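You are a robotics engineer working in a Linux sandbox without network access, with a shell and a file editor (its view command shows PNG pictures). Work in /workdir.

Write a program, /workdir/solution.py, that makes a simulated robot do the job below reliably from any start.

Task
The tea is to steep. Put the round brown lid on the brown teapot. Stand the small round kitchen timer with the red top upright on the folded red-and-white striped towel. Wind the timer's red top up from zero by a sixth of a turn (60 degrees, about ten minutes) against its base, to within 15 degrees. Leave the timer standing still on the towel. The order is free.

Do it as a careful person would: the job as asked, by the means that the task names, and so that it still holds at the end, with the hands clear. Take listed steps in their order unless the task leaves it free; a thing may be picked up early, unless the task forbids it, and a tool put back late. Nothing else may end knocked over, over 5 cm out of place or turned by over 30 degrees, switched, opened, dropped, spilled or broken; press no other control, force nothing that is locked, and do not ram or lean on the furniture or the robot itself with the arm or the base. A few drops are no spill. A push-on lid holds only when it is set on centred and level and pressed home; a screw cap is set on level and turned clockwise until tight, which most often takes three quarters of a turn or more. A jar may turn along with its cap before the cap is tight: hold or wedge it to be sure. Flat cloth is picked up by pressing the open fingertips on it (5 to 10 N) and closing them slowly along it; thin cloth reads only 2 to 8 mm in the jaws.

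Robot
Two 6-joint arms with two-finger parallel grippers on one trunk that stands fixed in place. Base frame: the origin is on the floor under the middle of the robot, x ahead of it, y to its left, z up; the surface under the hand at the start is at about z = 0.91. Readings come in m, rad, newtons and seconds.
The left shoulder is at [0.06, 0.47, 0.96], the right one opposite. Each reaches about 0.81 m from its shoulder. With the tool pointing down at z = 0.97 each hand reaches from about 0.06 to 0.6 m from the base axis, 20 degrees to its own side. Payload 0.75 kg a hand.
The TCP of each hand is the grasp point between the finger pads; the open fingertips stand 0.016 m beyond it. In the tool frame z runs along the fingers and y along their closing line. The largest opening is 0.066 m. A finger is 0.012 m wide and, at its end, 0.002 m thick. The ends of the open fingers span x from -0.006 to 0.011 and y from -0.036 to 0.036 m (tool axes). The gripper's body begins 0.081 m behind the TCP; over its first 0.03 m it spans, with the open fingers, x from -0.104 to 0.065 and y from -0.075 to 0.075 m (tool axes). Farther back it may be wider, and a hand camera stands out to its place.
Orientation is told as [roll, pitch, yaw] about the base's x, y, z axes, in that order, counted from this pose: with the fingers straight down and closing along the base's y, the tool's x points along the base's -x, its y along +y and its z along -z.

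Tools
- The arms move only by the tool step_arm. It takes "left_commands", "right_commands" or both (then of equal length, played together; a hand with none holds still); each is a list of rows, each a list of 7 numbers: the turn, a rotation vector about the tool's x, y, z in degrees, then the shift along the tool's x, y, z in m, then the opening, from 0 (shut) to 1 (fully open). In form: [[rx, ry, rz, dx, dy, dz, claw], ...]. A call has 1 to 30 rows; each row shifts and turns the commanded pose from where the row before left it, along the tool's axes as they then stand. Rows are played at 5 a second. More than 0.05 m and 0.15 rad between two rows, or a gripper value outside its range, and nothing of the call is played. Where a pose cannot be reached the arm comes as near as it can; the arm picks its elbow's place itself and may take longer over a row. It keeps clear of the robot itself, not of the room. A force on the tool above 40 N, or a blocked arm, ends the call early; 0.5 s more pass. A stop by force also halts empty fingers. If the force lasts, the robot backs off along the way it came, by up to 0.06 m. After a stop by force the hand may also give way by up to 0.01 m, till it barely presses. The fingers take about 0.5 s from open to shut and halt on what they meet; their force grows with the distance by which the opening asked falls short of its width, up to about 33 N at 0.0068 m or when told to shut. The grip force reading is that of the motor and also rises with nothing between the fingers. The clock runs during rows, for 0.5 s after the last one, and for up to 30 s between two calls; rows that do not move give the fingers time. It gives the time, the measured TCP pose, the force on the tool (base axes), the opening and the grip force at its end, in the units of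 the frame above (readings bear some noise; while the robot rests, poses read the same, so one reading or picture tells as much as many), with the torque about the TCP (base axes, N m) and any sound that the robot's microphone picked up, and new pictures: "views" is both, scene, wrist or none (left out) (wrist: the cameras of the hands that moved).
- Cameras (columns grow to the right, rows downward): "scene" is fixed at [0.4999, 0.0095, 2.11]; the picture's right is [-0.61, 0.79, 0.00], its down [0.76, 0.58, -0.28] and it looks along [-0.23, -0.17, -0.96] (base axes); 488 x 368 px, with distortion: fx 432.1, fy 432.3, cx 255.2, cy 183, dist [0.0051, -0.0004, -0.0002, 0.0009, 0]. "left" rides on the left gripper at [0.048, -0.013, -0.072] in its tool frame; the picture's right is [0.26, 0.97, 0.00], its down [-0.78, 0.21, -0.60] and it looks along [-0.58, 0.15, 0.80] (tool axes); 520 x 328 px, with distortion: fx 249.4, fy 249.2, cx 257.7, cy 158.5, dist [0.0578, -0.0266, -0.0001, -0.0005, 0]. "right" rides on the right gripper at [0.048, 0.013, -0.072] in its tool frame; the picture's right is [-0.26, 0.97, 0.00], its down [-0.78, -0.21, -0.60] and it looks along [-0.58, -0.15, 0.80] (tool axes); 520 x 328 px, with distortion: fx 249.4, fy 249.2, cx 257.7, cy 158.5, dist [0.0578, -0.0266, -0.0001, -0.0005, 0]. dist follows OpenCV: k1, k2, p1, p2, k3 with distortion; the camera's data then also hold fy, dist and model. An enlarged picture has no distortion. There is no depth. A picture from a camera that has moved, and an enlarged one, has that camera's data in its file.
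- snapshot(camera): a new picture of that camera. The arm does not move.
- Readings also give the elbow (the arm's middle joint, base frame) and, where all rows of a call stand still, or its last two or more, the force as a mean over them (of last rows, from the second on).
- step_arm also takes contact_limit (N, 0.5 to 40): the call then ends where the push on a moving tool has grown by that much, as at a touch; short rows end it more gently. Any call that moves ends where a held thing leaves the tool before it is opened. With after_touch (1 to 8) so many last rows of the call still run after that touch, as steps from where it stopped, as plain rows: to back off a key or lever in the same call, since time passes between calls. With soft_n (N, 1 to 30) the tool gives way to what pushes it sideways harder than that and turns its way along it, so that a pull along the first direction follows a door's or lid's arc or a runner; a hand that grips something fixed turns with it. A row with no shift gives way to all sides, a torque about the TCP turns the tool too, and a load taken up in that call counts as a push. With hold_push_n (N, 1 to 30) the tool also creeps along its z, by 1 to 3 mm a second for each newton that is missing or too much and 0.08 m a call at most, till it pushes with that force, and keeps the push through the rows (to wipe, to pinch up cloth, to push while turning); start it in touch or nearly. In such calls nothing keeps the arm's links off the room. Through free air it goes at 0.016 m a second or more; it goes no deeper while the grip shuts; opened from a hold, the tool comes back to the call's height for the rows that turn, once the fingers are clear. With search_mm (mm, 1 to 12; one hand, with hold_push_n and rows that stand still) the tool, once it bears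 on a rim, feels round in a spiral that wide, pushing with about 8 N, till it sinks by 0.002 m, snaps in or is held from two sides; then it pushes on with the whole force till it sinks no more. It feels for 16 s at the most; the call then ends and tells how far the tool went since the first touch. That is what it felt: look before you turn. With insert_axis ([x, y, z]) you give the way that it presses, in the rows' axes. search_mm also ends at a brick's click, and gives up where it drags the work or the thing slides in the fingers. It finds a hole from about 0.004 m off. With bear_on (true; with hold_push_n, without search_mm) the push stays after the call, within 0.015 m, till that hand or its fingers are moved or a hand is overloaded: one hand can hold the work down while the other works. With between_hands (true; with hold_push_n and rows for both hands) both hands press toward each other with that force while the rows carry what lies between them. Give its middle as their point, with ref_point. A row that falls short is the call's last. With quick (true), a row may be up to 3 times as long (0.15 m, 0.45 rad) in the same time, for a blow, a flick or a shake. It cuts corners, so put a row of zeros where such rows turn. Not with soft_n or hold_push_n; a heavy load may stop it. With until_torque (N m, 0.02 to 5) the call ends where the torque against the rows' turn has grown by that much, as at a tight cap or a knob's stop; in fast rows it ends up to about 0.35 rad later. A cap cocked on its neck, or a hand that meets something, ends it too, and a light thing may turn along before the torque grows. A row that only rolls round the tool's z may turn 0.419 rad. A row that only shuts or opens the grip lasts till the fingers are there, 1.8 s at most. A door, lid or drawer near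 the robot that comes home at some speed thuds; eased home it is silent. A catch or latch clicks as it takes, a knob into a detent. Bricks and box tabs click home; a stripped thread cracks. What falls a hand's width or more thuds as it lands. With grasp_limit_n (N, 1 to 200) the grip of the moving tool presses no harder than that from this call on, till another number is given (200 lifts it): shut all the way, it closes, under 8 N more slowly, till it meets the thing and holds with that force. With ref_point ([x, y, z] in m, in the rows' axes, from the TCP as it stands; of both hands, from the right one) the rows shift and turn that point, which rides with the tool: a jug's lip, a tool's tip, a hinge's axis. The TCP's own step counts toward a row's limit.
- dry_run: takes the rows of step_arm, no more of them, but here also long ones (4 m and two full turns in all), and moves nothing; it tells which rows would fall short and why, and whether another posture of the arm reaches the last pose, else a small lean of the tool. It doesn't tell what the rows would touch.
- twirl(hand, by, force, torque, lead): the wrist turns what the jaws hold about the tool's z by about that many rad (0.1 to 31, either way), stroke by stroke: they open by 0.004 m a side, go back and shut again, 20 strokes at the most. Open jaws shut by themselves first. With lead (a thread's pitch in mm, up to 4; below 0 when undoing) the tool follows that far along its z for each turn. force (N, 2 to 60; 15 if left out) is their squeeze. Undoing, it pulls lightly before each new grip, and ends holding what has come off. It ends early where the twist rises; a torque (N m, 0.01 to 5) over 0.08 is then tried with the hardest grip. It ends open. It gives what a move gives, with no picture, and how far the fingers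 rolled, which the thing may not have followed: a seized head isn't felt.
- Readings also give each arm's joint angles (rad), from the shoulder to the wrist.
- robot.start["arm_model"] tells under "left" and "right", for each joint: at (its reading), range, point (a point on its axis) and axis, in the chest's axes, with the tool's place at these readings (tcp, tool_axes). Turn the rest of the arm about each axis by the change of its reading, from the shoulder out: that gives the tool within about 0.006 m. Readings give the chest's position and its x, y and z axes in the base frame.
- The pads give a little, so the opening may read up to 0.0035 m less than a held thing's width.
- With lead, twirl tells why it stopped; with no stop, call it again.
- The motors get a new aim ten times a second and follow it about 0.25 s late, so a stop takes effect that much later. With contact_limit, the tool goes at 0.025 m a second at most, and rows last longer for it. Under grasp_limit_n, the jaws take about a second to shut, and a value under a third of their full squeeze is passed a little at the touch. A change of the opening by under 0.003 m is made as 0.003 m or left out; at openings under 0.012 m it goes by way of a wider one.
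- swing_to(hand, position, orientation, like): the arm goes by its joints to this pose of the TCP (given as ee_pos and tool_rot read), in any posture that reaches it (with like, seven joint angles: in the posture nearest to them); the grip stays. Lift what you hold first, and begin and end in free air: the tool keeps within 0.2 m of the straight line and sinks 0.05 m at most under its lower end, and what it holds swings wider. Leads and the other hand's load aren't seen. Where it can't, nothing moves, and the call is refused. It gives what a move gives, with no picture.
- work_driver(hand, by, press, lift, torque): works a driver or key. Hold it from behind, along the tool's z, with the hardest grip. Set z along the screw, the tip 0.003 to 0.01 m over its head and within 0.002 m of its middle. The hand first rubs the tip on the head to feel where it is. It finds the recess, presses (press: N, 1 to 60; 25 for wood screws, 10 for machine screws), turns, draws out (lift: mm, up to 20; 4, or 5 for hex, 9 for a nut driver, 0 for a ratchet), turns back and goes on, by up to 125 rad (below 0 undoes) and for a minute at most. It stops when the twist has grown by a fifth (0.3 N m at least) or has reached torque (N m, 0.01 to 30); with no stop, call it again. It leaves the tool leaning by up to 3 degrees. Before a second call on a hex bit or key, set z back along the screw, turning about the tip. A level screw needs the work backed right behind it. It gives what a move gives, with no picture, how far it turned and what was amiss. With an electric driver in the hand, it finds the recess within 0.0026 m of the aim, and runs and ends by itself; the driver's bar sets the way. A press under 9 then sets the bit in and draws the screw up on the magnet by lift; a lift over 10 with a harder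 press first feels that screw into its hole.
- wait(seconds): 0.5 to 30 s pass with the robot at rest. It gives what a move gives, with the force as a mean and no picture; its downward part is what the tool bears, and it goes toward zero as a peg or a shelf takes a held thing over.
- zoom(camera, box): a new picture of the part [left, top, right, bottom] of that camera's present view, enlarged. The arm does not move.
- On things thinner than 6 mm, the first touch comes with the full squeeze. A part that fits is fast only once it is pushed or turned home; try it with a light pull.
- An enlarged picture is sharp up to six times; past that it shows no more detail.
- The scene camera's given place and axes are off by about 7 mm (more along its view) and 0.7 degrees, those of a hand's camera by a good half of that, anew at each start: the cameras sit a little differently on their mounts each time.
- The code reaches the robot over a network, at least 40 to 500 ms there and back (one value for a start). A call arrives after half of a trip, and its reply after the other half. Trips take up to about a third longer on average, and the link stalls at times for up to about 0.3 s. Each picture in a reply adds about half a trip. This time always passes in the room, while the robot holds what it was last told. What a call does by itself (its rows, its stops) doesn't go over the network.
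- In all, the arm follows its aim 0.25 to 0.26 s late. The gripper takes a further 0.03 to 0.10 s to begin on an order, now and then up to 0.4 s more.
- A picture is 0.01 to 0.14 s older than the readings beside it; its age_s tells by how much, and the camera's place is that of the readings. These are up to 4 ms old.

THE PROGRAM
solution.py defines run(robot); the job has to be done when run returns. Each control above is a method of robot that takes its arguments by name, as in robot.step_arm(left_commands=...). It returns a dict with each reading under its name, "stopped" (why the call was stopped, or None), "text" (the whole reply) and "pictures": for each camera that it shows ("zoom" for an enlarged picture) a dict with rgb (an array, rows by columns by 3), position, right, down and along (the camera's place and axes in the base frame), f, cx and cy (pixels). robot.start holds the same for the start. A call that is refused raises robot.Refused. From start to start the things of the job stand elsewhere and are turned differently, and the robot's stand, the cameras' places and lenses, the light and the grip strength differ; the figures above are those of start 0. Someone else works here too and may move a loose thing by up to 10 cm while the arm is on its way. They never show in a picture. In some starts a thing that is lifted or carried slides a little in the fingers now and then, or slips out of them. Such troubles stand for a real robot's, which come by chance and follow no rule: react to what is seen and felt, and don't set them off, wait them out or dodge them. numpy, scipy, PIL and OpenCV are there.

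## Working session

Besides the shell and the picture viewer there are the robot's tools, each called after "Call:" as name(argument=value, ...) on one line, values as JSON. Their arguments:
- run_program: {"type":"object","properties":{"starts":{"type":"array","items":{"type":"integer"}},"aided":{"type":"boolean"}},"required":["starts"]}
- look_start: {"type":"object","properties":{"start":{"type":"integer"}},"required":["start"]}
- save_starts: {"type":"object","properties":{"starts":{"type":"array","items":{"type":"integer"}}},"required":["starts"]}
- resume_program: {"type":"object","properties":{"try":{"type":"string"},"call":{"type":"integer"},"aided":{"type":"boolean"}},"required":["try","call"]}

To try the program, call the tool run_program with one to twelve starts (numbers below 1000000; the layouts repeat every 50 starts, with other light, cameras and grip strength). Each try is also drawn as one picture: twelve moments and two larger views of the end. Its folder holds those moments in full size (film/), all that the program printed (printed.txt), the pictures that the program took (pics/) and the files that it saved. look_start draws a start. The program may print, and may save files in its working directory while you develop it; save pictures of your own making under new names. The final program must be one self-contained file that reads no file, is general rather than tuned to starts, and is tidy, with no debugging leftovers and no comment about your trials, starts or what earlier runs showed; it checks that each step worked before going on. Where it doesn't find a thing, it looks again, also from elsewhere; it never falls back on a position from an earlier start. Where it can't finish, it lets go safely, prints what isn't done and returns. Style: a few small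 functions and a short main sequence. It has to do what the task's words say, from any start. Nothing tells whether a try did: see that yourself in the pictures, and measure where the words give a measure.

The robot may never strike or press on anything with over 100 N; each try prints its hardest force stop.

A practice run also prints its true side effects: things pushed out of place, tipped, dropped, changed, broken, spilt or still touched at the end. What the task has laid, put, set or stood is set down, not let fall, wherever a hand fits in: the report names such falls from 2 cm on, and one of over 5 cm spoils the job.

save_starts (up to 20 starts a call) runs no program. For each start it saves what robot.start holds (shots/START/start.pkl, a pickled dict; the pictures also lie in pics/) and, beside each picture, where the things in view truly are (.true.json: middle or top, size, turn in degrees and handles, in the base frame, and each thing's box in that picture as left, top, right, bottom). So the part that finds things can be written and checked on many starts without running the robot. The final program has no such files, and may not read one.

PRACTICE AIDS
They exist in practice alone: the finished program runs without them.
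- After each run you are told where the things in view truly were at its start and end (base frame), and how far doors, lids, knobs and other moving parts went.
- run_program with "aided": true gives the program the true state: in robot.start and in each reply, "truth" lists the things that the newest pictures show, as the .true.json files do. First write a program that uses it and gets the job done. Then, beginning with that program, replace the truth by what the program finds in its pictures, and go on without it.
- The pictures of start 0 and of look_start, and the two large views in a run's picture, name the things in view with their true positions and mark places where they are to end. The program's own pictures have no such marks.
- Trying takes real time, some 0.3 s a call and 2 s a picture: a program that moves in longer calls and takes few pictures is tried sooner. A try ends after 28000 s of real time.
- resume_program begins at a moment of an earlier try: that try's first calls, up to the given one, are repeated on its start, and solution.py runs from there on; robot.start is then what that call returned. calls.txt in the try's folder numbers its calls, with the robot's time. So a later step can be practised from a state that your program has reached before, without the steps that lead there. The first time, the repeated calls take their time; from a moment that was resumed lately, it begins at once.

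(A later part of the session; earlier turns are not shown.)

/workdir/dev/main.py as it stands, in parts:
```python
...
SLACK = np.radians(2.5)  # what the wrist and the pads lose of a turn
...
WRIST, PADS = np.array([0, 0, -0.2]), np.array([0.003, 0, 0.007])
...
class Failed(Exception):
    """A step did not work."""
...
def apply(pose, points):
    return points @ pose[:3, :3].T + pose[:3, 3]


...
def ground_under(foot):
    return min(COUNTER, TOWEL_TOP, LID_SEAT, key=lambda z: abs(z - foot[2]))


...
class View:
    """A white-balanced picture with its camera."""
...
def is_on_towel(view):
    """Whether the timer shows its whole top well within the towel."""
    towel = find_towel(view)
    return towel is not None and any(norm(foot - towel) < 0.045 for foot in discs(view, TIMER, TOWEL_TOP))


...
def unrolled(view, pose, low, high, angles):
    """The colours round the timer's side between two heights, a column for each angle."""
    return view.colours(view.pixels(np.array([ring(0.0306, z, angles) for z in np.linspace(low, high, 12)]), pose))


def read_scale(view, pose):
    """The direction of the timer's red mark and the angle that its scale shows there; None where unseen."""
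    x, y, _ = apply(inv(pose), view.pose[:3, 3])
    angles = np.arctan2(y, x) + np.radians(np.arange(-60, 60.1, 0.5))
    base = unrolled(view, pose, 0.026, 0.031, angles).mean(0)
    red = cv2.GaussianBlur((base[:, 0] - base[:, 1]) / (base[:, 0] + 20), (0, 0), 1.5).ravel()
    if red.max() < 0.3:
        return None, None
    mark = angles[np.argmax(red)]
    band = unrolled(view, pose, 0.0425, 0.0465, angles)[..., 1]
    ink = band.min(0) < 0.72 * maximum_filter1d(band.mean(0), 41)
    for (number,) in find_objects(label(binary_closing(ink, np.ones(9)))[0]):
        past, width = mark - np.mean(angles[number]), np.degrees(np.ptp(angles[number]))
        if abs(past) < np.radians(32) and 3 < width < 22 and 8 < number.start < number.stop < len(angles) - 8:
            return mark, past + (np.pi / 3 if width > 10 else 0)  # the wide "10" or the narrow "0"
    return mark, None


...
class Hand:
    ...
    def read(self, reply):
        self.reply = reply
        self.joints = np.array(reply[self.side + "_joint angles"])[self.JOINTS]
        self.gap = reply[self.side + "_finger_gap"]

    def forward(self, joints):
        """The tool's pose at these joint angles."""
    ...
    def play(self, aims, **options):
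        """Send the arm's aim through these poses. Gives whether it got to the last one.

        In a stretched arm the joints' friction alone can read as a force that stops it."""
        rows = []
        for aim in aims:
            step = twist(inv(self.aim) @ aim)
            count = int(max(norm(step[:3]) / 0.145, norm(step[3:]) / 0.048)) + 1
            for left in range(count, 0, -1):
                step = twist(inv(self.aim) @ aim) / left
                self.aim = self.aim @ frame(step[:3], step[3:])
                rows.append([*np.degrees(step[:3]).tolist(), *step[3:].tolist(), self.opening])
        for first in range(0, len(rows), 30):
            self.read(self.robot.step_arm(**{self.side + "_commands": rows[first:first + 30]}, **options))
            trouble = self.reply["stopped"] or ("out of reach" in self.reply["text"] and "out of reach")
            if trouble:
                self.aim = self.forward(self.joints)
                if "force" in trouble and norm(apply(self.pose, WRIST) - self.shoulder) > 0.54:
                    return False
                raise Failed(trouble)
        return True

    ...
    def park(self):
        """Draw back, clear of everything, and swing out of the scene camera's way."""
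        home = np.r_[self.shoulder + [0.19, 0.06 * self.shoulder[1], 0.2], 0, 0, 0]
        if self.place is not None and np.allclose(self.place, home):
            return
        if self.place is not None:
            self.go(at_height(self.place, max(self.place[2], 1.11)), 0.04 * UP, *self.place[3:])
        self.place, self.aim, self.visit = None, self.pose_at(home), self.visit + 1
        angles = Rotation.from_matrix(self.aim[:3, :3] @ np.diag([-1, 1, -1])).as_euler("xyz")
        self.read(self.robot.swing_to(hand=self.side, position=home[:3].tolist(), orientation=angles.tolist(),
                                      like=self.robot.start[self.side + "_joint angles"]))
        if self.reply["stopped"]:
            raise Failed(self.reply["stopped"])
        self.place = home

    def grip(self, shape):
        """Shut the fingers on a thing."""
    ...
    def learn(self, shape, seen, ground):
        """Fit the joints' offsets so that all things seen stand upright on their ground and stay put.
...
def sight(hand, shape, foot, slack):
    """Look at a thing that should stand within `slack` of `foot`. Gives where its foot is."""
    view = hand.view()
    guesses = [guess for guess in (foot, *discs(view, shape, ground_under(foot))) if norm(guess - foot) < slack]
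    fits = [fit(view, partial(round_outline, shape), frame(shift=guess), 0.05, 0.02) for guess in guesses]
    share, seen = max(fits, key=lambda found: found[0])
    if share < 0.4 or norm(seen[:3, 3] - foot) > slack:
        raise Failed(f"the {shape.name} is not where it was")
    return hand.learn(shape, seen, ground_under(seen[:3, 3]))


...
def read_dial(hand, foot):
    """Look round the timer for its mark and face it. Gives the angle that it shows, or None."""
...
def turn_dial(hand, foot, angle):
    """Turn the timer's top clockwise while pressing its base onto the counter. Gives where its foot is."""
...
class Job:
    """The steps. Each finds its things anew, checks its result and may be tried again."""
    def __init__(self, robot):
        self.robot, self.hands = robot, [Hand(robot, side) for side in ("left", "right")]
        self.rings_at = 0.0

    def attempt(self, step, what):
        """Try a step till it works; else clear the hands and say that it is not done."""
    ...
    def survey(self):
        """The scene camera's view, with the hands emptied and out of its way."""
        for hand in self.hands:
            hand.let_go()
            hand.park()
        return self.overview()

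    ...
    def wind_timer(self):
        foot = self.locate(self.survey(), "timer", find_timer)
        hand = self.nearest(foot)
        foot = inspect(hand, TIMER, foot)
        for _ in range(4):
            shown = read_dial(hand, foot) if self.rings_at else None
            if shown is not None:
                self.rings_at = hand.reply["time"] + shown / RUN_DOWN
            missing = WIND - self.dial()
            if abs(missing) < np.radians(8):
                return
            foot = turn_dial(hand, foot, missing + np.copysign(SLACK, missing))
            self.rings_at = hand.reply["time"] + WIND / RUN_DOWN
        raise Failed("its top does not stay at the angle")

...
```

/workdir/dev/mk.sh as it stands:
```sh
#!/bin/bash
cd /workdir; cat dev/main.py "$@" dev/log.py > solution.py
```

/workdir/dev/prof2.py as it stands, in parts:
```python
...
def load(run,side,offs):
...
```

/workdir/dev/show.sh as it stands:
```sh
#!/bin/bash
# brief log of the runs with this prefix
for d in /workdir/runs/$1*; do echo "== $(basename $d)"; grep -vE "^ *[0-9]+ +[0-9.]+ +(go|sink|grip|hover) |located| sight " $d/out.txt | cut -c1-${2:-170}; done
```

```bash
cd /workdir && cat > dev/t_scale.py <<'E'
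import pickle,sys,glob,os,re,numpy as np,cv2
sys.path.insert(0,'dev'); from main import *
cache='dev/zooms.pkl'; C=pickle.load(open(cache,'rb')) if os.path.exists(cache) else {}
for d in sorted(glob.glob('runs/01[3-9]*')+glob.glob('runs/0[2-9]*')):
    if d in C or not os.path.exists(d+'/log.pkl'): continue
    log,ex=pickle.load(open(d+'/log.pkl','rb')); out=[]
    for e in ex:
        if e[0]=='scale':
            i=e[1]; T={}
            for n,k,r in log[:i+1]:
                for x in r.get('truth',[]): T[x['name']]=x
            if 'dial' in T and 'truth' in log[i][2]: out.append((i,log[i][2]['pictures']['zoom'],e[2],e[3],T['dial']['now'],T['kitchen timer']))
    C[d]=out
pickle.dump(C,open(cache,'wb'))
if __name__=='__main__':
  rows=[]
  for d,out in C.items():
    for i,p,vp,pose,dial,tm in out:
        view=View(p,vp)
        x, y, _ = apply(inv(pose), view.pose[:3, 3]); side=np.arctan2(y,x)
        mark,angle=read_scale(view,pose)
        off=(tm['yaw']-90-np.degrees(side)+180)%360-180
        angles = side + np.radians(np.arange(-60, 60.1, 0.5))
        base = unrolled(view, pose, 0.026, 0.031, angles).mean(0)
        red = cv2.GaussianBlur((base[:, 0] - base[:, 1]) / (base[:, 0] + 20), (0, 0), 1.5).ravel()
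        band = unrolled(view, pose, 0.0425, 0.0465, angles)[..., 1]
        ink = band.min(0) < 0.72 * maximum_filter1d(band.mean(0), 41)
        segs=[(round(np.degrees(np.mean(angles[n])-side)),round(np.degrees(np.ptp(angles[n])),1)) for (n,) in find_objects(label(binary_closing(ink, np.ones(9)))[0])]
        rows.append((d[5:],i,off,red.max(),dial,None if angle is None else np.degrees(angle),segs,tm['centre'][2]))
  print(len(rows))
  print('red when mark hidden',np.sort([r[3] for r in rows if abs(r[2])>75])[-8:].round(2),'when in view',np.sort([r[3] for r in rows if abs(r[2])<45])[:8].round(2))
  err=np.array([r[5]-r[4] for r in rows if abs(r[2])<30 and r[5] is not None]); print(len(err),np.percentile(err,[0,2,10,50,90,98,100]).round(1))
  for r in rows:
    if abs(r[2])<30 and (r[5] is None or abs(r[5]-r[4])>3): print(r[0],r[1],round(r[2]),round(r[3],2),r[4],r[5],r[6],r[7])
  w=[s[1] for r in rows if abs(r[2])<30 for s in r[6] if abs(s[0]-(r[2]-(r[4]-60)))<5]; print('width of 10',np.percentile(w,[0,2,10,50,90,100]))
  w=[s[1] for r in rows if abs(r[2])<30 for s in r[6] if abs(s[0]-(r[2]-(r[4])))<5 and abs(s[0])<45]; print('width of 0',w)
E
python3 dev/t_scale.py
```

```text
219
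red when mark hidden [0.04 0.04 0.04 0.04 0.04 0.05 0.05 0.05] when in view [0.31 0.36 0.38 0.38 0.39 0.41 0.41 0.41]
82 [-60.1  -1.1  -0.9  -0.5  -0.1   0.    0.1]
020_start11 82 26 0.47 125.3 65.24999999999999 [(-38, np.float64(12.5)), (21, np.float64(13.5))] 0.927
width of 10 [11.5 11.5 12.  13.  13.5 14. ]
width of 0 [np.float64(7.0), np.float64(6.5), np.float64(7.0), np.float64(6.5), np.float64(7.0), np.float64(7.5), np.float64(6.5), np.float64(7.0), np.float64(6.5), np.float64(7.0), np.float64(7.0), np.float64(7.0), np.float64(7.0), np.float64(7.0), np.float64(7.0), np.float64(7.0), np.float64(7.0), np.float64(7.0), np.float64(6.0)]
```

```bash
cd /workdir && python3 - <<'E'
import json,numpy as np
r=[]
for s in range(40):
    T={x['name']:x for x in json.load(open(f'shots/{s}/pics/000_scene.true.json'))['things']}
    w=np.array(T['folded tea towel']['centre'][:2]); t=np.array(T['dial']['centre'][:2])
    r.append((round(min(np.linalg.norm(w-[0.06,y]) for y in (.47,-.47)),3),s,round(min(max(np.linalg.norm(p-[0.06,y]) for p in (w,t)) for y in (.47,-.47)),3)))
print(sorted(r)[::-1])
E
python3 - <<'E'
s=open('/workdir/dev/main.py').read()
s=s.replace("return hand.learn(shape, seen, ground_under(seen[:3, 3]))","return hand.learn(shape, seen, ground_under(foot))")
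s=s.replace('''            trouble = self.reply["stopped"] or ("out of reach" in self.reply["text"] and "out of reach")
            if trouble:
                self.aim = self.forward(self.joints)
                if "force" in trouble and norm(apply(self.pose, WRIST) - self.shoulder) > 0.54:
                    return False
                raise Failed(trouble)''','''            if self.reply["stopped"]:
                self.aim = self.forward(self.joints)
                if "force" in self.reply["stopped"] and norm(apply(self.pose, WRIST) - self.shoulder) > 0.54:
                    return False
                raise Failed(self.reply["stopped"])''')
s=s.replace("if red.max() < 0.3:","if red.max() < 0.18:")
s=s.replace("(np.pi / 3 if width > 10 else 0)","(np.pi / 3 if width > 9.5 else 0)")
s=s.replace('''            foot = turn_dial(hand, foot, missing + np.copysign(SLACK, missing))
''','''            self.touched = True
            foot = turn_dial(hand, foot, missing + np.copysign(SLACK, missing))
''')
s=s.replace("shown = read_dial(hand, foot) if self.rings_at else None","shown = read_dial(hand, foot) if self.touched else None")
s=s.replace("        self.rings_at = 0.0\n","        self.touched, self.rings_at = False, 0.0\n")
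open('/workdir/dev/main.py','w').write(s)
E
cat > dev/x7.py <<'E'


def run(robot):
    job = Job(robot)
    job.attempt(job.stand_timer, "the timer does not stand on the towel")
    job.attempt(job.wind_timer, "the timer is not wound by a sixth of a turn")
    is_on_towel(job.survey())
E
dev/mk.sh dev/x7.py
```

```text
[(np.float64(0.64), 10, np.float64(0.64)), (np.float64(0.632), 16, np.float64(0.632)), (np.float64(0.619), 37, np.float64(0.619)), (np.float64(0.614), 22, np.float64(0.614)), (np.float64(0.61), 1, np.float64(0.61)), (np.float64(0.609), 32, np.float64(0.609)), (np.float64(0.597), 17, np.float64(0.597)), (np.float64(0.593), 28, np.float64(0.593)), (np.float64(0.588), 38, np.float64(0.588)), (np.float64(0.588), 20, np.float64(0.599)), (np.float64(0.587), 15, np.float64(0.59)), (np.float64(0.581), 30, np.float64(0.583)), (np.float64(0.58), 35, np.float64(0.58)), (np.float64(0.578), 29, np.float64(0.578)), (np.float64(0.568), 4, np.float64(0.568)), (np.float64(0.565), 9, np.float64(0.57)), (np.float64(0.561), 34, np.float64(0.561)), (np.float64(0.556), 25, np.float64(0.556)), (np.float64(0.556), 7, np.float64(0.663)), (np.float64(0.555), 5, np.float64(0.563)), (np.float64(0.545), 8, np.float64(0.545)), (np.float64(0.544), 23, np.float64(0.639)), (np.float64(0.544), 14, np.float64(0.544)), (np.float64(0.542), 31, np.float64(0.542)), (np.float64(0.539), 27, np.float64(0.539)), (np.float64(0.535), 36, np.float64(0.535)), (np.float64(0.535), 12, np.float64(0.535)), (np.float64(0.532), 6, np.float64(0.532)), (np.float64(0.53), 3, np.float64(0.53)), (np.float64(0.528), 21, np.float64(0.638)), (np.float64(0.524), 18, np.float64(0.524)), (np.float64(0.523), 33, np.float64(0.523)), (np.float64(0.518), 2, np.float64(0.518)), (np.float64(0.512), 19, np.float64(0.512)),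 (np.float64(0.512), 11, np.float64(0.571)), (np.float64(0.502), 26, np.float64(0.502)), (np.float64(0.492), 39, np.float64(0.492)), (np.float64(0.455), 0, np.float64(0.628)), (np.float64(0.439), 24, np.float64(0.439)), (np.float64(0.439), 13, np.float64(0.439))]
```

Call:
run_program(starts=[10,16,37,22,1,32,20,13], aided=true)

```text
start 10: the program ran to its end; ended at 339 s after 222 calls; force stops 0; side effects: none; picture: runs/021_start10/film.png
truly, at the start (base frame, m): teapot lid middle [0.515, -0.217, 0.93], turned -9.0 degrees; teapot middle [0.696, -0.105, 0.969], turned -89.0 degrees; kitchen timer middle [0.349, 0.198, 0.927], turned -174.0 degrees; folded tea towel middle [0.502, 0.007, 0.918], turned -9.0 degrees; dial middle [0.349, 0.198, 0.958], turned to 0.0 degrees (shut 0.0, open 355.0)
truly, at the end (base frame, m): teapot lid middle [0.515, -0.217, 0.93], turned -9.0 degrees; teapot middle [0.696, -0.105, 0.969], turned -89.0 degrees; kitchen timer middle [0.499, 0.006, 0.944], turned 178.0 degrees; folded tea towel middle [0.502, 0.007, 0.918], turned -9.0 degrees; dial middle [0.499, 0.006, 0.974], turned to 39.8 degrees (shut 0.0, open 355.0); mug middle [0.5, 0.631, 0.965], turned -90.0 degrees
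truly, parts that move: dial turns from 0 (shut) to 355 (open) degrees: 0 at the start, 0 to 64.1 on the way, 39.8 at the end; wide unit top drawer slides from 0 (shut) to 420 (open) mm: 0 at the start, 0 to 0 on the way, 0 at the end
Not done: the timer is not wound by a sixth of a turn (out of reach).

start 16: the program ran to its end; ended at 277 s after 200 calls; force stops 0; side effects: none; picture: runs/021_start16/film.png
truly, at the start (base frame, m): teapot lid middle [0.517, -0.271, 0.93], turned 12.0 degrees; teapot middle [0.67, -0.144, 0.969], turned 90.0 degrees; kitchen timer middle [0.33, 0.172, 0.927], turned -49.0 degrees; folded tea towel middle [0.483, 0.0, 0.918], turned 13.0 degrees; dial middle [0.33, 0.172, 0.958], turned to 0.0 degrees (shut 0.0, open 355.0)
truly, at the end (base frame, m): teapot lid middle [0.517, -0.271, 0.93], turned 12.0 degrees; teapot middle [0.67, -0.144, 0.969], turned 90.0 degrees; kitchen timer middle [0.465, -0.009, 0.944], turned -49.0 degrees; folded tea towel middle [0.484, -0.001, 0.918], turned 13.0 degrees; dial middle [0.465, -0.009, 0.974], turned to 45.9 degrees (shut 0.0, open 355.0); measuring jug middle [0.625, 0.335, 0.982], turned -130.0 degrees
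truly, parts that move: dial turns from 0 (shut) to 355 (open) degrees: 0 at the start, 0 to 67.8 on the way, 45.9 at the end; wide unit top drawer slides from 0 (shut) to 420 (open) mm: 0 at the start, 0 to 0 on the way, 0 at the end
Not done: the timer is not wound by a sixth of a turn (out of reach).

start 37: the program ran to its end; ended at 272 s after 206 calls; force stops 0; side effects: none; picture: runs/021_start37/film.png
truly, at the start (base frame, m): teapot lid middle [0.466, -0.275, 0.93], turned 59.0 degrees; teapot middle [0.674, -0.15, 0.969], turned -176.0 degrees; kitchen timer middle [0.42, 0.252, 0.927], turned 118.0 degrees; folded tea towel middle [0.518, 0.053, 0.918], turned 108.0 degrees; dial middle [0.42, 0.252, 0.958], turned to 0.0 degrees (shut 0.0, open 355.0)
truly, at the end (base frame, m): teapot lid middle [0.466, -0.275, 0.93], turned 59.0 degrees; teapot middle [0.674, -0.15, 0.969], turned -176.0 degrees; kitchen timer middle [0.498, 0.037, 0.944], turned 108.0 degrees; folded tea towel middle [0.519, 0.052, 0.918], turned 108.0 degrees; dial middle [0.498, 0.037, 0.974], turned to 44.8 degrees (shut 0.0, open 355.0)
truly, parts that move: dial turns from 0 (shut) to 355 (open) degrees: 0 at the start, 0 to 65.7 on the way, 44.8 at the end; wide unit top drawer slides from 0 (shut) to 420 (open) mm: 0 at the start, 0 to 0 on the way, 0 at the end; kettle switch turns from 0 (shut) to 14 (open) degrees: 0 at the start, 0 to 0 on the way, 0 at the end
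Not done: the timer is not wound by a sixth of a turn (out of reach).

start 22: the program ran to its end; ended at 226 s after 155 calls; force stops 0; side effects: none; picture: runs/021_start22/film.png
truly, at the start (base frame, m): teapot lid middle [0.424, -0.157, 0.93], turned -9.0 degrees; teapot middle [0.667, -0.056, 0.969], turned -92.0 degrees; kitchen timer middle [0.455, 0.171, 0.927], turned -132.0 degrees; folded tea towel middle [0.462, 0.006, 0.918], turned 95.0 degrees; dial middle [0.455, 0.171, 0.958], turned to 0.0 degrees (shut 0.0, open 355.0)
truly, at the end (base frame, m): teapot lid middle [0.424, -0.157, 0.93], turned -9.0 degrees; teapot middle [0.667, -0.056, 0.969], turned -92.0 degrees; kitchen timer middle [0.456, 0.026, 0.944], turned -146.0 degrees; folded tea towel middle [0.462, 0.006, 0.918], turned 95.0 degrees; dial middle [0.456, 0.026, 0.974], turned to 52.9 degrees (shut 0.0, open 355.0); mug middle [0.45, 0.631, 0.965], turned -90.0 degrees; measuring jug middle [0.625, 0.335, 0.982], turned -130.0 degrees
truly, parts that move: dial turns from 0 (shut) to 355 (open) degrees: 0 at the start, 0 to 64.6 on the way, 52.9 at the end; kettle switch turns from 0 (shut) to 14 (open) degrees: 0 at the start, 0 to 0 on the way, 0 at the end; wide unit top drawer slides from 0 (shut) to 420 (open) mm: 0 at the start, 0 to 0 on the way, 0 at the end
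Not done: the timer is not wound by a sixth of a turn (out of reach).

start 1: the program ran to its end; ended at 309 s after 222 calls; force stops 0; side effects: none; picture: runs/021_start1/film.png
truly, at the start (base frame, m): teapot lid middle [0.356, -0.236, 0.93], turned 14.0 degrees; teapot middle [0.62, -0.194, 0.969], turned 90.0 degrees; kitchen timer middle [0.29, 0.045, 0.927], turned -104.0 degrees; folded tea towel middle [0.46, 0.01, 0.918], turned -90.0 degrees; dial middle [0.29, 0.045, 0.958], turned to 0.0 degrees (shut 0.0, open 355.0); measuring jug middle [0.575, 0.285, 0.982], turned -130.0 degrees
truly, at the end (base frame, m): teapot lid middle [0.356, -0.236, 0.93], turned 14.0 degrees; teapot middle [0.62, -0.194, 0.969], turned 90.0 degrees; kitchen timer middle [0.461, 0.014, 0.944], turned -103.0 degrees; folded tea towel middle [0.461, 0.009, 0.918], turned -90.0 degrees; dial middle [0.461, 0.014, 0.974], turned to 42.7 degrees (shut 0.0, open 355.0); mug middle [0.4, 0.581, 0.965], turned -90.0 degrees; measuring jug middle [0.575, 0.285, 0.982], turned -130.0 degrees; kitchen scale tare button middle [0.529, 0.75, 0.929], slid to -0.0 (shut 0.0, open 0.002)
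truly, parts that move: dial turns from 0 (shut) to 355 (open) degrees: 0 at the start, 0 to 64.7 on the way, 42.7 at the end; kitchen scale tare button slides from 0 (shut) to 2 (open) mm: -0 at the start, -0 to -0 on the way, -0 at the end; kettle switch turns from 0 (shut) to 14 (open) degrees: 0 at the start, 0 to 0 on the way, 0 at the end
Not done: the timer is not wound by a sixth of a turn (out of reach).

start 32: the program ran to its end; ended at 307 s after 208 calls; force stops 0; side effects: none; picture: runs/021_start32/film.png
truly, at the start (base frame, m): teapot lid middle [0.509, -0.201, 0.93], turned 120.0 degrees; teapot middle [0.67, -0.144, 0.969], turned 90.0 degrees; kitchen timer middle [0.345, 0.171, 0.927], turned -156.0 degrees; folded tea towel middle [0.51, 0.06, 0.918], turned -90.0 degrees; dial middle [0.345, 0.171, 0.958], turned to 0.0 degrees (shut 0.0, open 355.0)
truly, at the end (base frame, m): teapot lid middle [0.509, -0.201, 0.93], turned 120.0 degrees; teapot middle [0.67, -0.144, 0.969], turned 90.0 degrees; kitchen timer middle [0.499, 0.069, 0.944], turned -148.0 degrees; folded tea towel middle [0.511, 0.059, 0.918], turned -90.0 degrees; dial middle [0.499, 0.069, 0.974], turned to 45.9 degrees (shut 0.0, open 355.0); measuring jug middle [0.625, 0.335, 0.982], turned -130.0 degrees
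truly, parts that move: dial turns from 0 (shut) to 355 (open) degrees: 0 at the start, 0 to 70.2 on the way, 45.9 at the end; wide unit top drawer slides from 0 (shut) to 420 (open) mm: 0 at the start, 0 to 0 on the way, 0 at the end; kettle switch turns from 0 (shut) to 14 (open) degrees: 0 at the start, 0 to 0 on the way, 0 at the end
Not done: the timer is not wound by a sixth of a turn (out of reach).

start 20: the program ran to its end; ended at 331 s after 243 calls; force stops 0; side effects: none; picture: runs/021_start20/film.png
truly, at the start (base frame, m): teapot lid middle [0.358, -0.272, 0.93], turned -2.0 degrees; teapot middle [0.643, -0.189, 0.969], turned -96.0 degrees; kitchen timer middle [0.302, 0.285, 0.927], turned 112.0 degrees; folded tea towel middle [0.423, -0.007, 0.918], turned -142.0 degrees; dial middle [0.302, 0.285, 0.958], turned to 0.0 degrees (shut 0.0, open 355.0); measuring jug middle [0.575, 0.285, 0.982], turned -130.0 degrees; cereal bowl middle [0.69, 0.11, 0.944], turned -90.0 degrees
truly, at the end (base frame, m): teapot lid middle [0.358, -0.272, 0.93], turned -2.0 degrees; teapot middle [0.643, -0.189, 0.969], turned -96.0 degrees; kitchen timer middle [0.426, -0.01, 0.944], turned 99.0 degrees; folded tea towel middle [0.423, -0.007, 0.918], turned -142.0 degrees; dial middle [0.426, -0.01, 0.974], turned to 48.9 degrees (shut 0.0, open 355.0); measuring jug middle [0.575, 0.285, 0.982], turned -130.0 degrees
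truly, parts that move: dial turns from 0 (shut) to 355 (open) degrees: 0 at the start, 0 to 70.1 on the way, 48.9 at the end; kitchen scale tare button slides from 0 (shut) to 2 (open) mm: -0 at the start, -0 to -0 on the way, -0 at the end; kettle switch turns from 0 (shut) to 14 (open) degrees: 0 at the start, 0 to 0 on the way, 0 at the end; spray bottle trigger turns from 0 (shut) to 20 (open) degrees: -0 at the start, -0 to -0 on the way, -0 at the end
Not done: the timer is not wound by a sixth of a turn (out of reach).

start 13: the program ran to its end; ended at 86 s after 68 calls; force stops 0; side effects: none; picture: runs/021_start13/film.png
truly, at the start (base frame, m): teapot lid middle [0.31, -0.17, 0.93], turned -79.0 degrees; teapot middle [0.534, -0.147, 0.969], turned -136.0 degrees; kitchen timer middle [0.366, 0.346, 0.927], turned 126.0 degrees; folded tea towel middle [0.343, 0.134, 0.918], turned 21.0 degrees; dial middle [0.366, 0.346, 0.958], turned to 0.0 degrees (shut 0.0, open 355.0); measuring jug middle [0.575, 0.335, 0.982], turned -130.0 degrees
truly, at the end (base frame, m): teapot lid middle [0.31, -0.17, 0.93], turned -79.0 degrees; teapot middle [0.534, -0.147, 0.969], turned -136.0 degrees; kitchen timer middle [0.328, 0.136, 0.944], turned 96.0 degrees; folded tea towel middle [0.344, 0.133, 0.918], turned 21.0 degrees; dial middle [0.328, 0.136, 0.974], turned to 64.7 degrees (shut 0.0, open 355.0); measuring jug middle [0.575, 0.335, 0.982], turned -130.0 degrees
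truly, parts that move: dial turns from 0 (shut) to 355 (open) degrees: 0 at the start, 0 to 67.5 on the way, 64.7 at the end
```

```bash
cd /workdir && cat >> dev/t_scale.py <<'E'
  print('oblique')
  for r in sorted(rows,key=lambda r:abs(r[2])):
    if 30<=abs(r[2])<70: print(r[0],r[1],round(r[2]),round(r[3],2),r[4],None if r[5] is None else round(r[5]-r[4],1),[(a,float(b)) for a,b in r[6]],r[7])
E
python3 dev/t_scale.py; dev/show.sh 021_start16 | head -30; grep -H FAILED runs/021*/out.txt | grep -v "out of reach" | cut -c1-160
```

```text
379
red when mark hidden [0.37 0.37 0.41 0.42 0.42 0.42 0.44 0.49] when in view [0. 0. 0. 0. 0. 0. 0. 0.]
82 [-60.1  -1.1  -0.9  -0.5  -0.1   0.    0.1]
020_start11 82 26 0.47 125.3 65.24999999999999 [(-38, np.float64(12.5)), (21, np.float64(13.5))] 0.927
021_start16 53 -6 0.0 66.7 None [(-42, np.float64(12.0)), (53, np.float64(10.5))] 0.944
021_start16 66 -6 0.0 64.9 None [(-38, np.float64(12.0))] 0.944
021_start16 79 -6 0.0 63.0 None [(-32, np.float64(12.0))] 0.944
021_start16 92 -6 0.0 61.2 None [(-36, np.float64(11.5))] 0.944
021_start16 105 -7 0.0 59.3 None [(-39, np.float64(12.0))] 0.944
021_start16 118 -7 0.0 57.5 None [(-30, np.float64(11.5))] 0.944
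021_start16 131 -6 0.0 55.7 None [(-33, np.float64(12.0))] 0.944
021_start16 144 -7 0.0 53.8 None [(-29, np.float64(11.5))] 0.944
021_start16 157 -7 0.0 52.0 None [(-30, np.float64(12.0))] 0.944
021_start16 170 -7 0.0 50.1 None [(-34, np.float64(12.0))] 0.944
021_start16 183 -6 0.0 48.2 None [(-34, np.float64(12.0))] 0.944
021_start16 196 -6 0.0 46.3 None [(-35, np.float64(12.0))] 0.944
021_start22 88 -7 0.0 62.9 None [] 0.944
021_start22 101 -7 0.0 61.0 None [] 0.944
021_start22 135 -5 0.0 55.7 None [] 0.944
021_start22 148 -5 0.0 53.8 None [] 0.944
021_start32 52 -16 0.0 69.5 None [] 0.944
021_start32 65 -15 0.0 67.5 None [] 0.944
021_start32 78 -14 0.0 65.6 None [] 0.944
021_start32 91 -14 0.0 63.6 None [] 0.944
021_start32 104 -15 0.0 61.6 None [] 0.944
021_start32 117 -14 0.0 59.6 None [] 0.944
021_start32 130 -12 0.0 57.6 None [] 0.944
021_start32 143 -13 0.0 55.6 None [] 0.944
021_start32 156 -12 0.0 53.7 None [] 0.944
021_start32 169 -12 0.0 51.6 None [] 0.944
021_start32 178 -12 0.0 50.4 None [] 0.944
021_start32 188 -12 0.0 48.9 None [] 0.944
021_start32 201 -12 0.0 46.9 None [] 0.944
width of 10 [11.5 11.5 12.  13.  13.5 14. ]
width of 0 [np.float64(7.0), np.float64(6.5), np.float64(7.0), np.float64(6.5), np.float64(7.0), np.float64(7.5), np.float64(6.5), np.float64(7.0), np.float64(6.5), np.float64(7.0), np.float64(7.0), np.float64(7.0), np.float64(7.0), np.float64(7.0), np.float64(7.0), np.float64(7.0), np.float64(7.0), np.float64(7.0), np.float64(6.0)]
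oblique
014_start7 228 30 0.42 61.7 -0.4 [(-30, 7.0), (30, 13.5)] 0.927
017_start6 428 30 0.55 66.0 -0.2 [(-36, 7.0), (24, 13.5), (54, 0.5)] 0.944
013_start0 67 -30 0.42 56.0 -0.8 [(-26, 13.5), (34, 14.0)] 0.927
017_start11 63 32 0.44 65.2 -0.7 [(-34, 6.5), (27, 13.0)] 0.927
015_start7 131 32 0.48 68.9 -0.1 [(-36, 7.0), (25, 12.5)] 0.927
017_start13 71 -32 0.39 60.1 -1.4 [(-31, 11.5), (28, 13.5)] 0.927
020_start20 217 32 0.43 62.3 -0.3 [(-29, 7.0), (33, 12.0)] 0.927
017_start4 65 33 0.42 61.6 -0.8 [(-29, 7.0), (32, 11.5)] 0.927
013_start0 91 -34 0.41 55.7 -1.0 [(-29, 13.5), (31, 14.0)] 0.927
017_start6 298 34 0.51 65.8 -0.1 [(-32, 7.0), (29, 13.5)] 0.944
014_start7 209 34 0.41 51.0 -0.5 [(-16, 7.0), (45, 12.0)] 0.927
015_start18 64 35 0.49 66.5 0.2 [(-31, 8.0), (-1, 0.0), (29, 13.5)] 0.927
017_start6 280 35 0.49 55.3 -0.1 [(-21, 7.5), (40, 13.5)] 0.944
021_start1 150 35 0.0 53.0 None [] 0.944
020_start20 193 36 0.43 38.0 None [(-56, 3.0), (-1, 7.0), (57, 2.5)] 0.927
020_start17 60 36 0.41 66.1 -0.1 [(-29, 6.5), (32, 12.0)] 0.927
021_start1 72 36 0.0 64.0 None [] 0.944
017_start3 60 37 0.44 66.4 -1.2 [(-31, 7.0), (31, 11.5)] 0.927
021_start1 215 37 0.0 43.6 None [] 0.944
021_start20 226 37 0.0 51.1 None [] 0.944
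021_start1 176 37 0.0 49.2 None [] 0.944
021_start1 85 38 0.0 62.2 None [] 0.944
021_start20 161 38 0.0 60.2 None [(54, 8.5)] 0.944
021_start20 135 38 0.0 63.8 None [(52, 11.5)] 0.944
021_start1 124 38 0.0 56.6 None [] 0.944
021_start20 96 38 0.0 69.2 None [(47, 12.0)] 0.944
021_start1 98 38 0.0 60.3 None [] 0.944
021_start1 189 38 0.0 47.3 None [] 0.944
021_start20 213 38 0.0 53.0 None [(52, 12.0)] 0.944
021_start20 148 38 0.0 62.0 None [(53, 11.0)] 0.944
021_start20 239 38 0.0 49.3 None [(48, 11.5)] 0.944
021_start20 174 38 0.0 58.4 None [(53, 10.5)] 0.944
021_start20 109 38 0.0 67.4 None [(50, 12.0)] 0.944
021_start20 187 38 0.0 56.6 None [(50, 16.0)] 0.944
021_start20 122 39 0.0 65.6 None [(50, 16.5)] 0.944
021_start1 137 39 0.0 54.8 None [] 0.944
021_start1 163 39 0.0 51.1 None [] 0.944
021_start20 200 39 0.0 54.8 None [(50, 12.5)] 0.944
017_start8 61 39 0.42 61.5 -0.5 [(-24, 7.0), (38, 12.0)] 0.927
017_start5 73 39 0.36 66.1 -1.1 [(-27, 7.0), (35, 11.0)] 0.927
021_start1 111 40 0.0 58.5 None [] 0.944
014_start10 59 -40 0.42 68.3 -0.8 [(-48, 12.0), (11, 14.0), (41, 0.5)] 0.927
013_start10 58 -40 0.44 62.4 -0.7 [(-43, 12.5), (16, 14.0)] 0.927
021_start1 202 40 0.0 45.5 None [] 0.944
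017_start6 170 40 0.42 65.7 -0.2 [(-26, 7.5), (35, 13.0)] 0.944
020_start23 57 40 0.46 64.9 -0.2 [(-26, 6.5), (36, 11.5)] 0.927
014_start1 56 41 0.31 61.4 -0.9 [(-50, 1.0), (-20, 7.0), (41, 11.0)] 0.927
017_start6 150 41 0.44 46.7 None [(-7, 7.0), (53, 7.5)] 0.944
017_start6 54 43 0.38 61.4 -1.2 [(-18, 7.0), (43, 11.5)] 0.927
021_start10 163 -44 0.0 49.1 None [] 0.944
021_start10 98 -44 0.0 59.4 None [] 0.944
021_start10 85 -44 0.0 61.4 None [] 0.944
021_start10 202 -44 0.0 42.9 None [] 0.944
020_start6 63 44 0.38 64.5 -1.3 [(-20, 7.0), (42, 11.5)] 0.927
021_start10 176 -44 0.0 47.1 None [] 0.944
021_start10 124 -44 0.0 55.3 None [] 0.944
021_start10 215 -45 0.0 40.9 None [] 0.944
021_start10 111 -45 0.0 57.4 None [] 0.944
021_start10 150 -45 0.0 51.2 None [] 0.944
021_start10 137 -45 0.0 53.3 None [] 0.944
021_start10 189 -45 0.0 45.0 None [] 0.944
021_start10 72 -45 0.0 63.5 None [] 0.944
020_start24 56 -45 0.44 66.8 None [(-51, 12.5), (8, 14.0)] 0.927
017_start9 61 -50 0.45 65.9 -63.9 [(-53, 6.0), (4, 13.5)] 0.927
017_start2 53 -51 0.38 67.3 None [(-56, 4.5), (0, 14.0)] 0.927
014_start7 95 54 0.32 66.2 -60.4 [(-42, 0.0), (-12, 7.0), (18, 0.0), (47, 6.5)] 0.927
014_start7 75 54 0.31 0.1 None [(-35, 0.0), (-5, 14.0), (25, 0.0), (52, 1.5)] 0.927
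017_start15 58 55 0.37 65.8 None [(-11, 7.0), (51, 11.5)] 0.927
020_start25 54 56 0.33 63.9 None [(-8, 7.0), (53, 9.5)] 0.927
013_start0 114 57 0.39 56.5 None [(-55, 5.0), (1, 7.0), (57, 1.5)] 0.927
021_start1 140 -59 -0.02 54.3 None [(52, 11.0)] 0.944
013_start0 148 59 0.41 59.8 None [(-56, 3.5), (-1, 7.5), (56, 2.5)] 0.927
021_start1 205 -59 -0.02 45.0 None [(51, 13.0)] 0.944
021_start1 75 -59 -0.03 63.5 None [(52, 12.5)] 0.944
021_start1 218 -59 -0.01 43.1 None [(53, 10.0)] 0.944
021_start1 101 -59 -0.01 59.8 None [(52, 13.0)] 0.944
021_start1 114 -59 0.0 58.0 None [(-9, 5.5), (52, 11.5)] 0.944
021_start1 192 -59 -0.02 46.9 None [(50, 13.0)] 0.944
021_start1 179 -59 -0.03 48.7 None [(52, 11.5)] 0.944
021_start1 166 -59 -0.01 50.6 None [(53, 11.0)] 0.944
021_start1 153 -59 -0.04 52.5 None [(-16, 0.0), (49, 13.0)] 0.944
021_start1 127 -60 -0.03 56.2 None [(52, 12.0)] 0.944
013_start0 87 60 0.25 56.7 None [(-53, 7.5), (3, 7.0)] 0.927
021_start1 88 -61 -0.03 61.7 None [(54, 9.0)] 0.944
017_start13 67 62 0.09 61.1 None [(1, 7.0), (58, 1.0)] 0.927
013_start0 63 62 0.08 57.1 None [(-52, 8.5), (5, 7.0)] 0.927
017_start4 55 -62 0.11 63.6 None [(-7, 14.0)] 0.927
017_start11 53 -65 0.07 67.3 None [(-13, 14.0)] 0.927
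015_start0 83 66 0.01 65.7 None [(-55, 5.5), (0, 7.0), (58, 1.0)] 0.927
020_start20 547 67 0.02 64.4 None [(-54, 8.0), (3, 7.0)] 0.927
014_start28 54 -68 0.03 63.8 None [(-12, 14.0)] 0.927
020_start20 525 69 0.01 47.8 None [(-38, 13.5), (22, 7.0)] 0.927
017_start12 89 69 0.02 65.7 None [(-54, 7.5), (4, 7.0)] 0.927
020_start20 59 69 0.03 66.3 None [(-53, 7.5), (4, 7.5)] 0.927
== 021_start16
  3   3.6 on_towel False kitchen timer:[0.33, 0.172, 0.927] yaw-49.0 tilt0 dial:0.0 folded tea towel:[0.483, 0.0, 0.918] yaw13.0 tilt0
  5   8.5 towel [ 0.468 -0.002  0.927] folded tea towel:[0.483, 0.0, 0.918] yaw13.0 tilt0
 18  23.4 has_moved False 0.0 folded tea towel:[0.483, 0.0, 0.918] yaw13.0 tilt0 
 21  28.4 held timer share 0.7 0.725 change [ 0.1 -0.  -0. ] [1.3 0.6 1.2] foot [24.2  0.  50. ]
 22  28.4 has_moved False 0.36 folded tea towel:[0.483, 0.0, 0.918] yaw13.0 tilt0 
 25  31.7 SAT timer -2.6 at [ 0.468 -0.002  0.927]
 26  31.7 has_moved False 0.36 folded tea towel:[0.483, 0.0, 0.918] yaw13.0 tilt0 
 31  38.7 on_towel True kitchen timer:[0.465, -0.007, 0.944] yaw-50.0 tilt0 dial:0.3 folded tea towel:[0.483, 0.0, 0.918] yaw13.0 tilt0
 50  64.2 scale [None, None] share 0.0 kitchen timer:[0.465, -0.009, 0.944] yaw-49.0 tilt0 dial:67.2
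 53  69.0 scale [None, None] share 0.15 kitchen timer:[0.465, -0.009, 0.944] yaw-49.0 tilt0 dial:66.7
 53  69.0 FAILED out of reach
 63  82.9 scale [None, None] share 0.0 kitchen timer:[0.465, -0.009, 0.944] yaw-49.0 tilt0 dial:65.3
 66  87.8 scale [None, None] share 0.225 kitchen timer:[0.465, -0.009, 0.944] yaw-49.0 tilt0 dial:64.9
 66  87.8 FAILED out of reach
 76 101.2 scale [None, None] share 0.0 kitchen timer:[0.465, -0.009, 0.944] yaw-49.0 tilt0 dial:63.5
 79 106.1 scale [None, None] share 0.1875 kitchen timer:[0.465, -0.009, 0.944] yaw-49.0 tilt0 dial:63.0
 79 106.1 FAILED out of reach
 89 119.7 scale [None, None] share 0.0 kitchen timer:[0.465, -0.009, 0.944] yaw-49.0 tilt0 dial:61.7
 92 124.6 scale [None, None] share 0.1125 kitchen timer:[0.465, -0.009, 0.944] yaw-49.0 tilt0 dial:61.2
 92 124.6 FAILED out of reach
102 138.2 scale [None, None] share 0.0 kitchen timer:[0.465, -0.009, 0.944] yaw-49.0 tilt0 dial:59.8
105 143.0 scale [None, None] share 0.125 kitchen timer:[0.465, -0.009, 0.944] yaw-49.0 tilt0 dial:59.3
105 143.0 FAILED out of reach
115 156.5 scale [None, None] share 0.0 kitchen timer:[0.465, -0.009, 0.944] yaw-49.0 tilt0 dial:58.0
118 161.4 scale [None, None] share 0.0875 kitchen timer:[0.465, -0.009, 0.944] yaw-49.0 tilt0 dial:57.5
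118 161.4 FAILED out of reach
128 175.1 scale [None, None] share 0.0 kitchen timer:[0.465, -0.009, 0.944] yaw-49.0 tilt0 dial:56.1
131 179.8 scale [None, None] share 0.125 kitchen timer:[0.465, -0.009, 0.944] yaw-49.0 tilt0 dial:55.7
131 179.8 FAILED out of reach
runs/021_start1/out.txt: 17  23.8 FAILED the timer is not in the fingers
runs/021_start10/out.txt: 18  26.4 FAILED the timer is not in the fingers
runs/021_start20/out.txt: 19  26.4 FAILED stopped in row 3 (left hand): the held thing left the tool; the commanded pose is now the measured one
runs/021_start20/out.txt: 40  54.8 FAILED stopped in row 3 (left hand): the held thing left the tool; the commanded pose is now the measured one
runs/021_start22/out.txt: 37  49.0 FAILED the timer is not where it was
runs/021_start22/out.txt: 44  59.9 FAILED the timer is not where it was
runs/021_start22/out.txt: 51  70.7 FAILED the timer is not where it was
runs/021_start22/out.txt: 58  81.7 FAILED the timer is not where it was
runs/021_start22/out.txt: 65  92.5 FAILED the timer is not where it was
runs/021_start22/out.txt:111 160.9 FAILED the timer is not where it was
runs/021_start22/out.txt:118 171.9 FAILED the timer is not where it was
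runs/021_start22/out.txt:125 183.2 FAILED the timer is not where it was
```

```bash
cd /workdir && sed -n '/^ 31 /,/^ 52 /p' runs/021_start22/out.txt | cut -c1-220; python3 - <<'E'
import pickle,sys,cv2,numpy as np; sys.path.insert(0,'dev')
from main import *
log,ex=pickle.load(open('runs/021_start22/log.pkl','rb'))
ims=[]
for e in ex:
    if e[0]=='view' and 33<e[1]<46:
        ims.append(log[e[1]][2]['pictures'][e[4]]['rgb'][...,::-1]); print(e[1],e[4])
cv2.imwrite('pics/t.png',np.vstack([np.hstack(ims[:2]),np.hstack(ims[2:4])]))
E
```

```text
35 left
37 left
42 left
44 left
```

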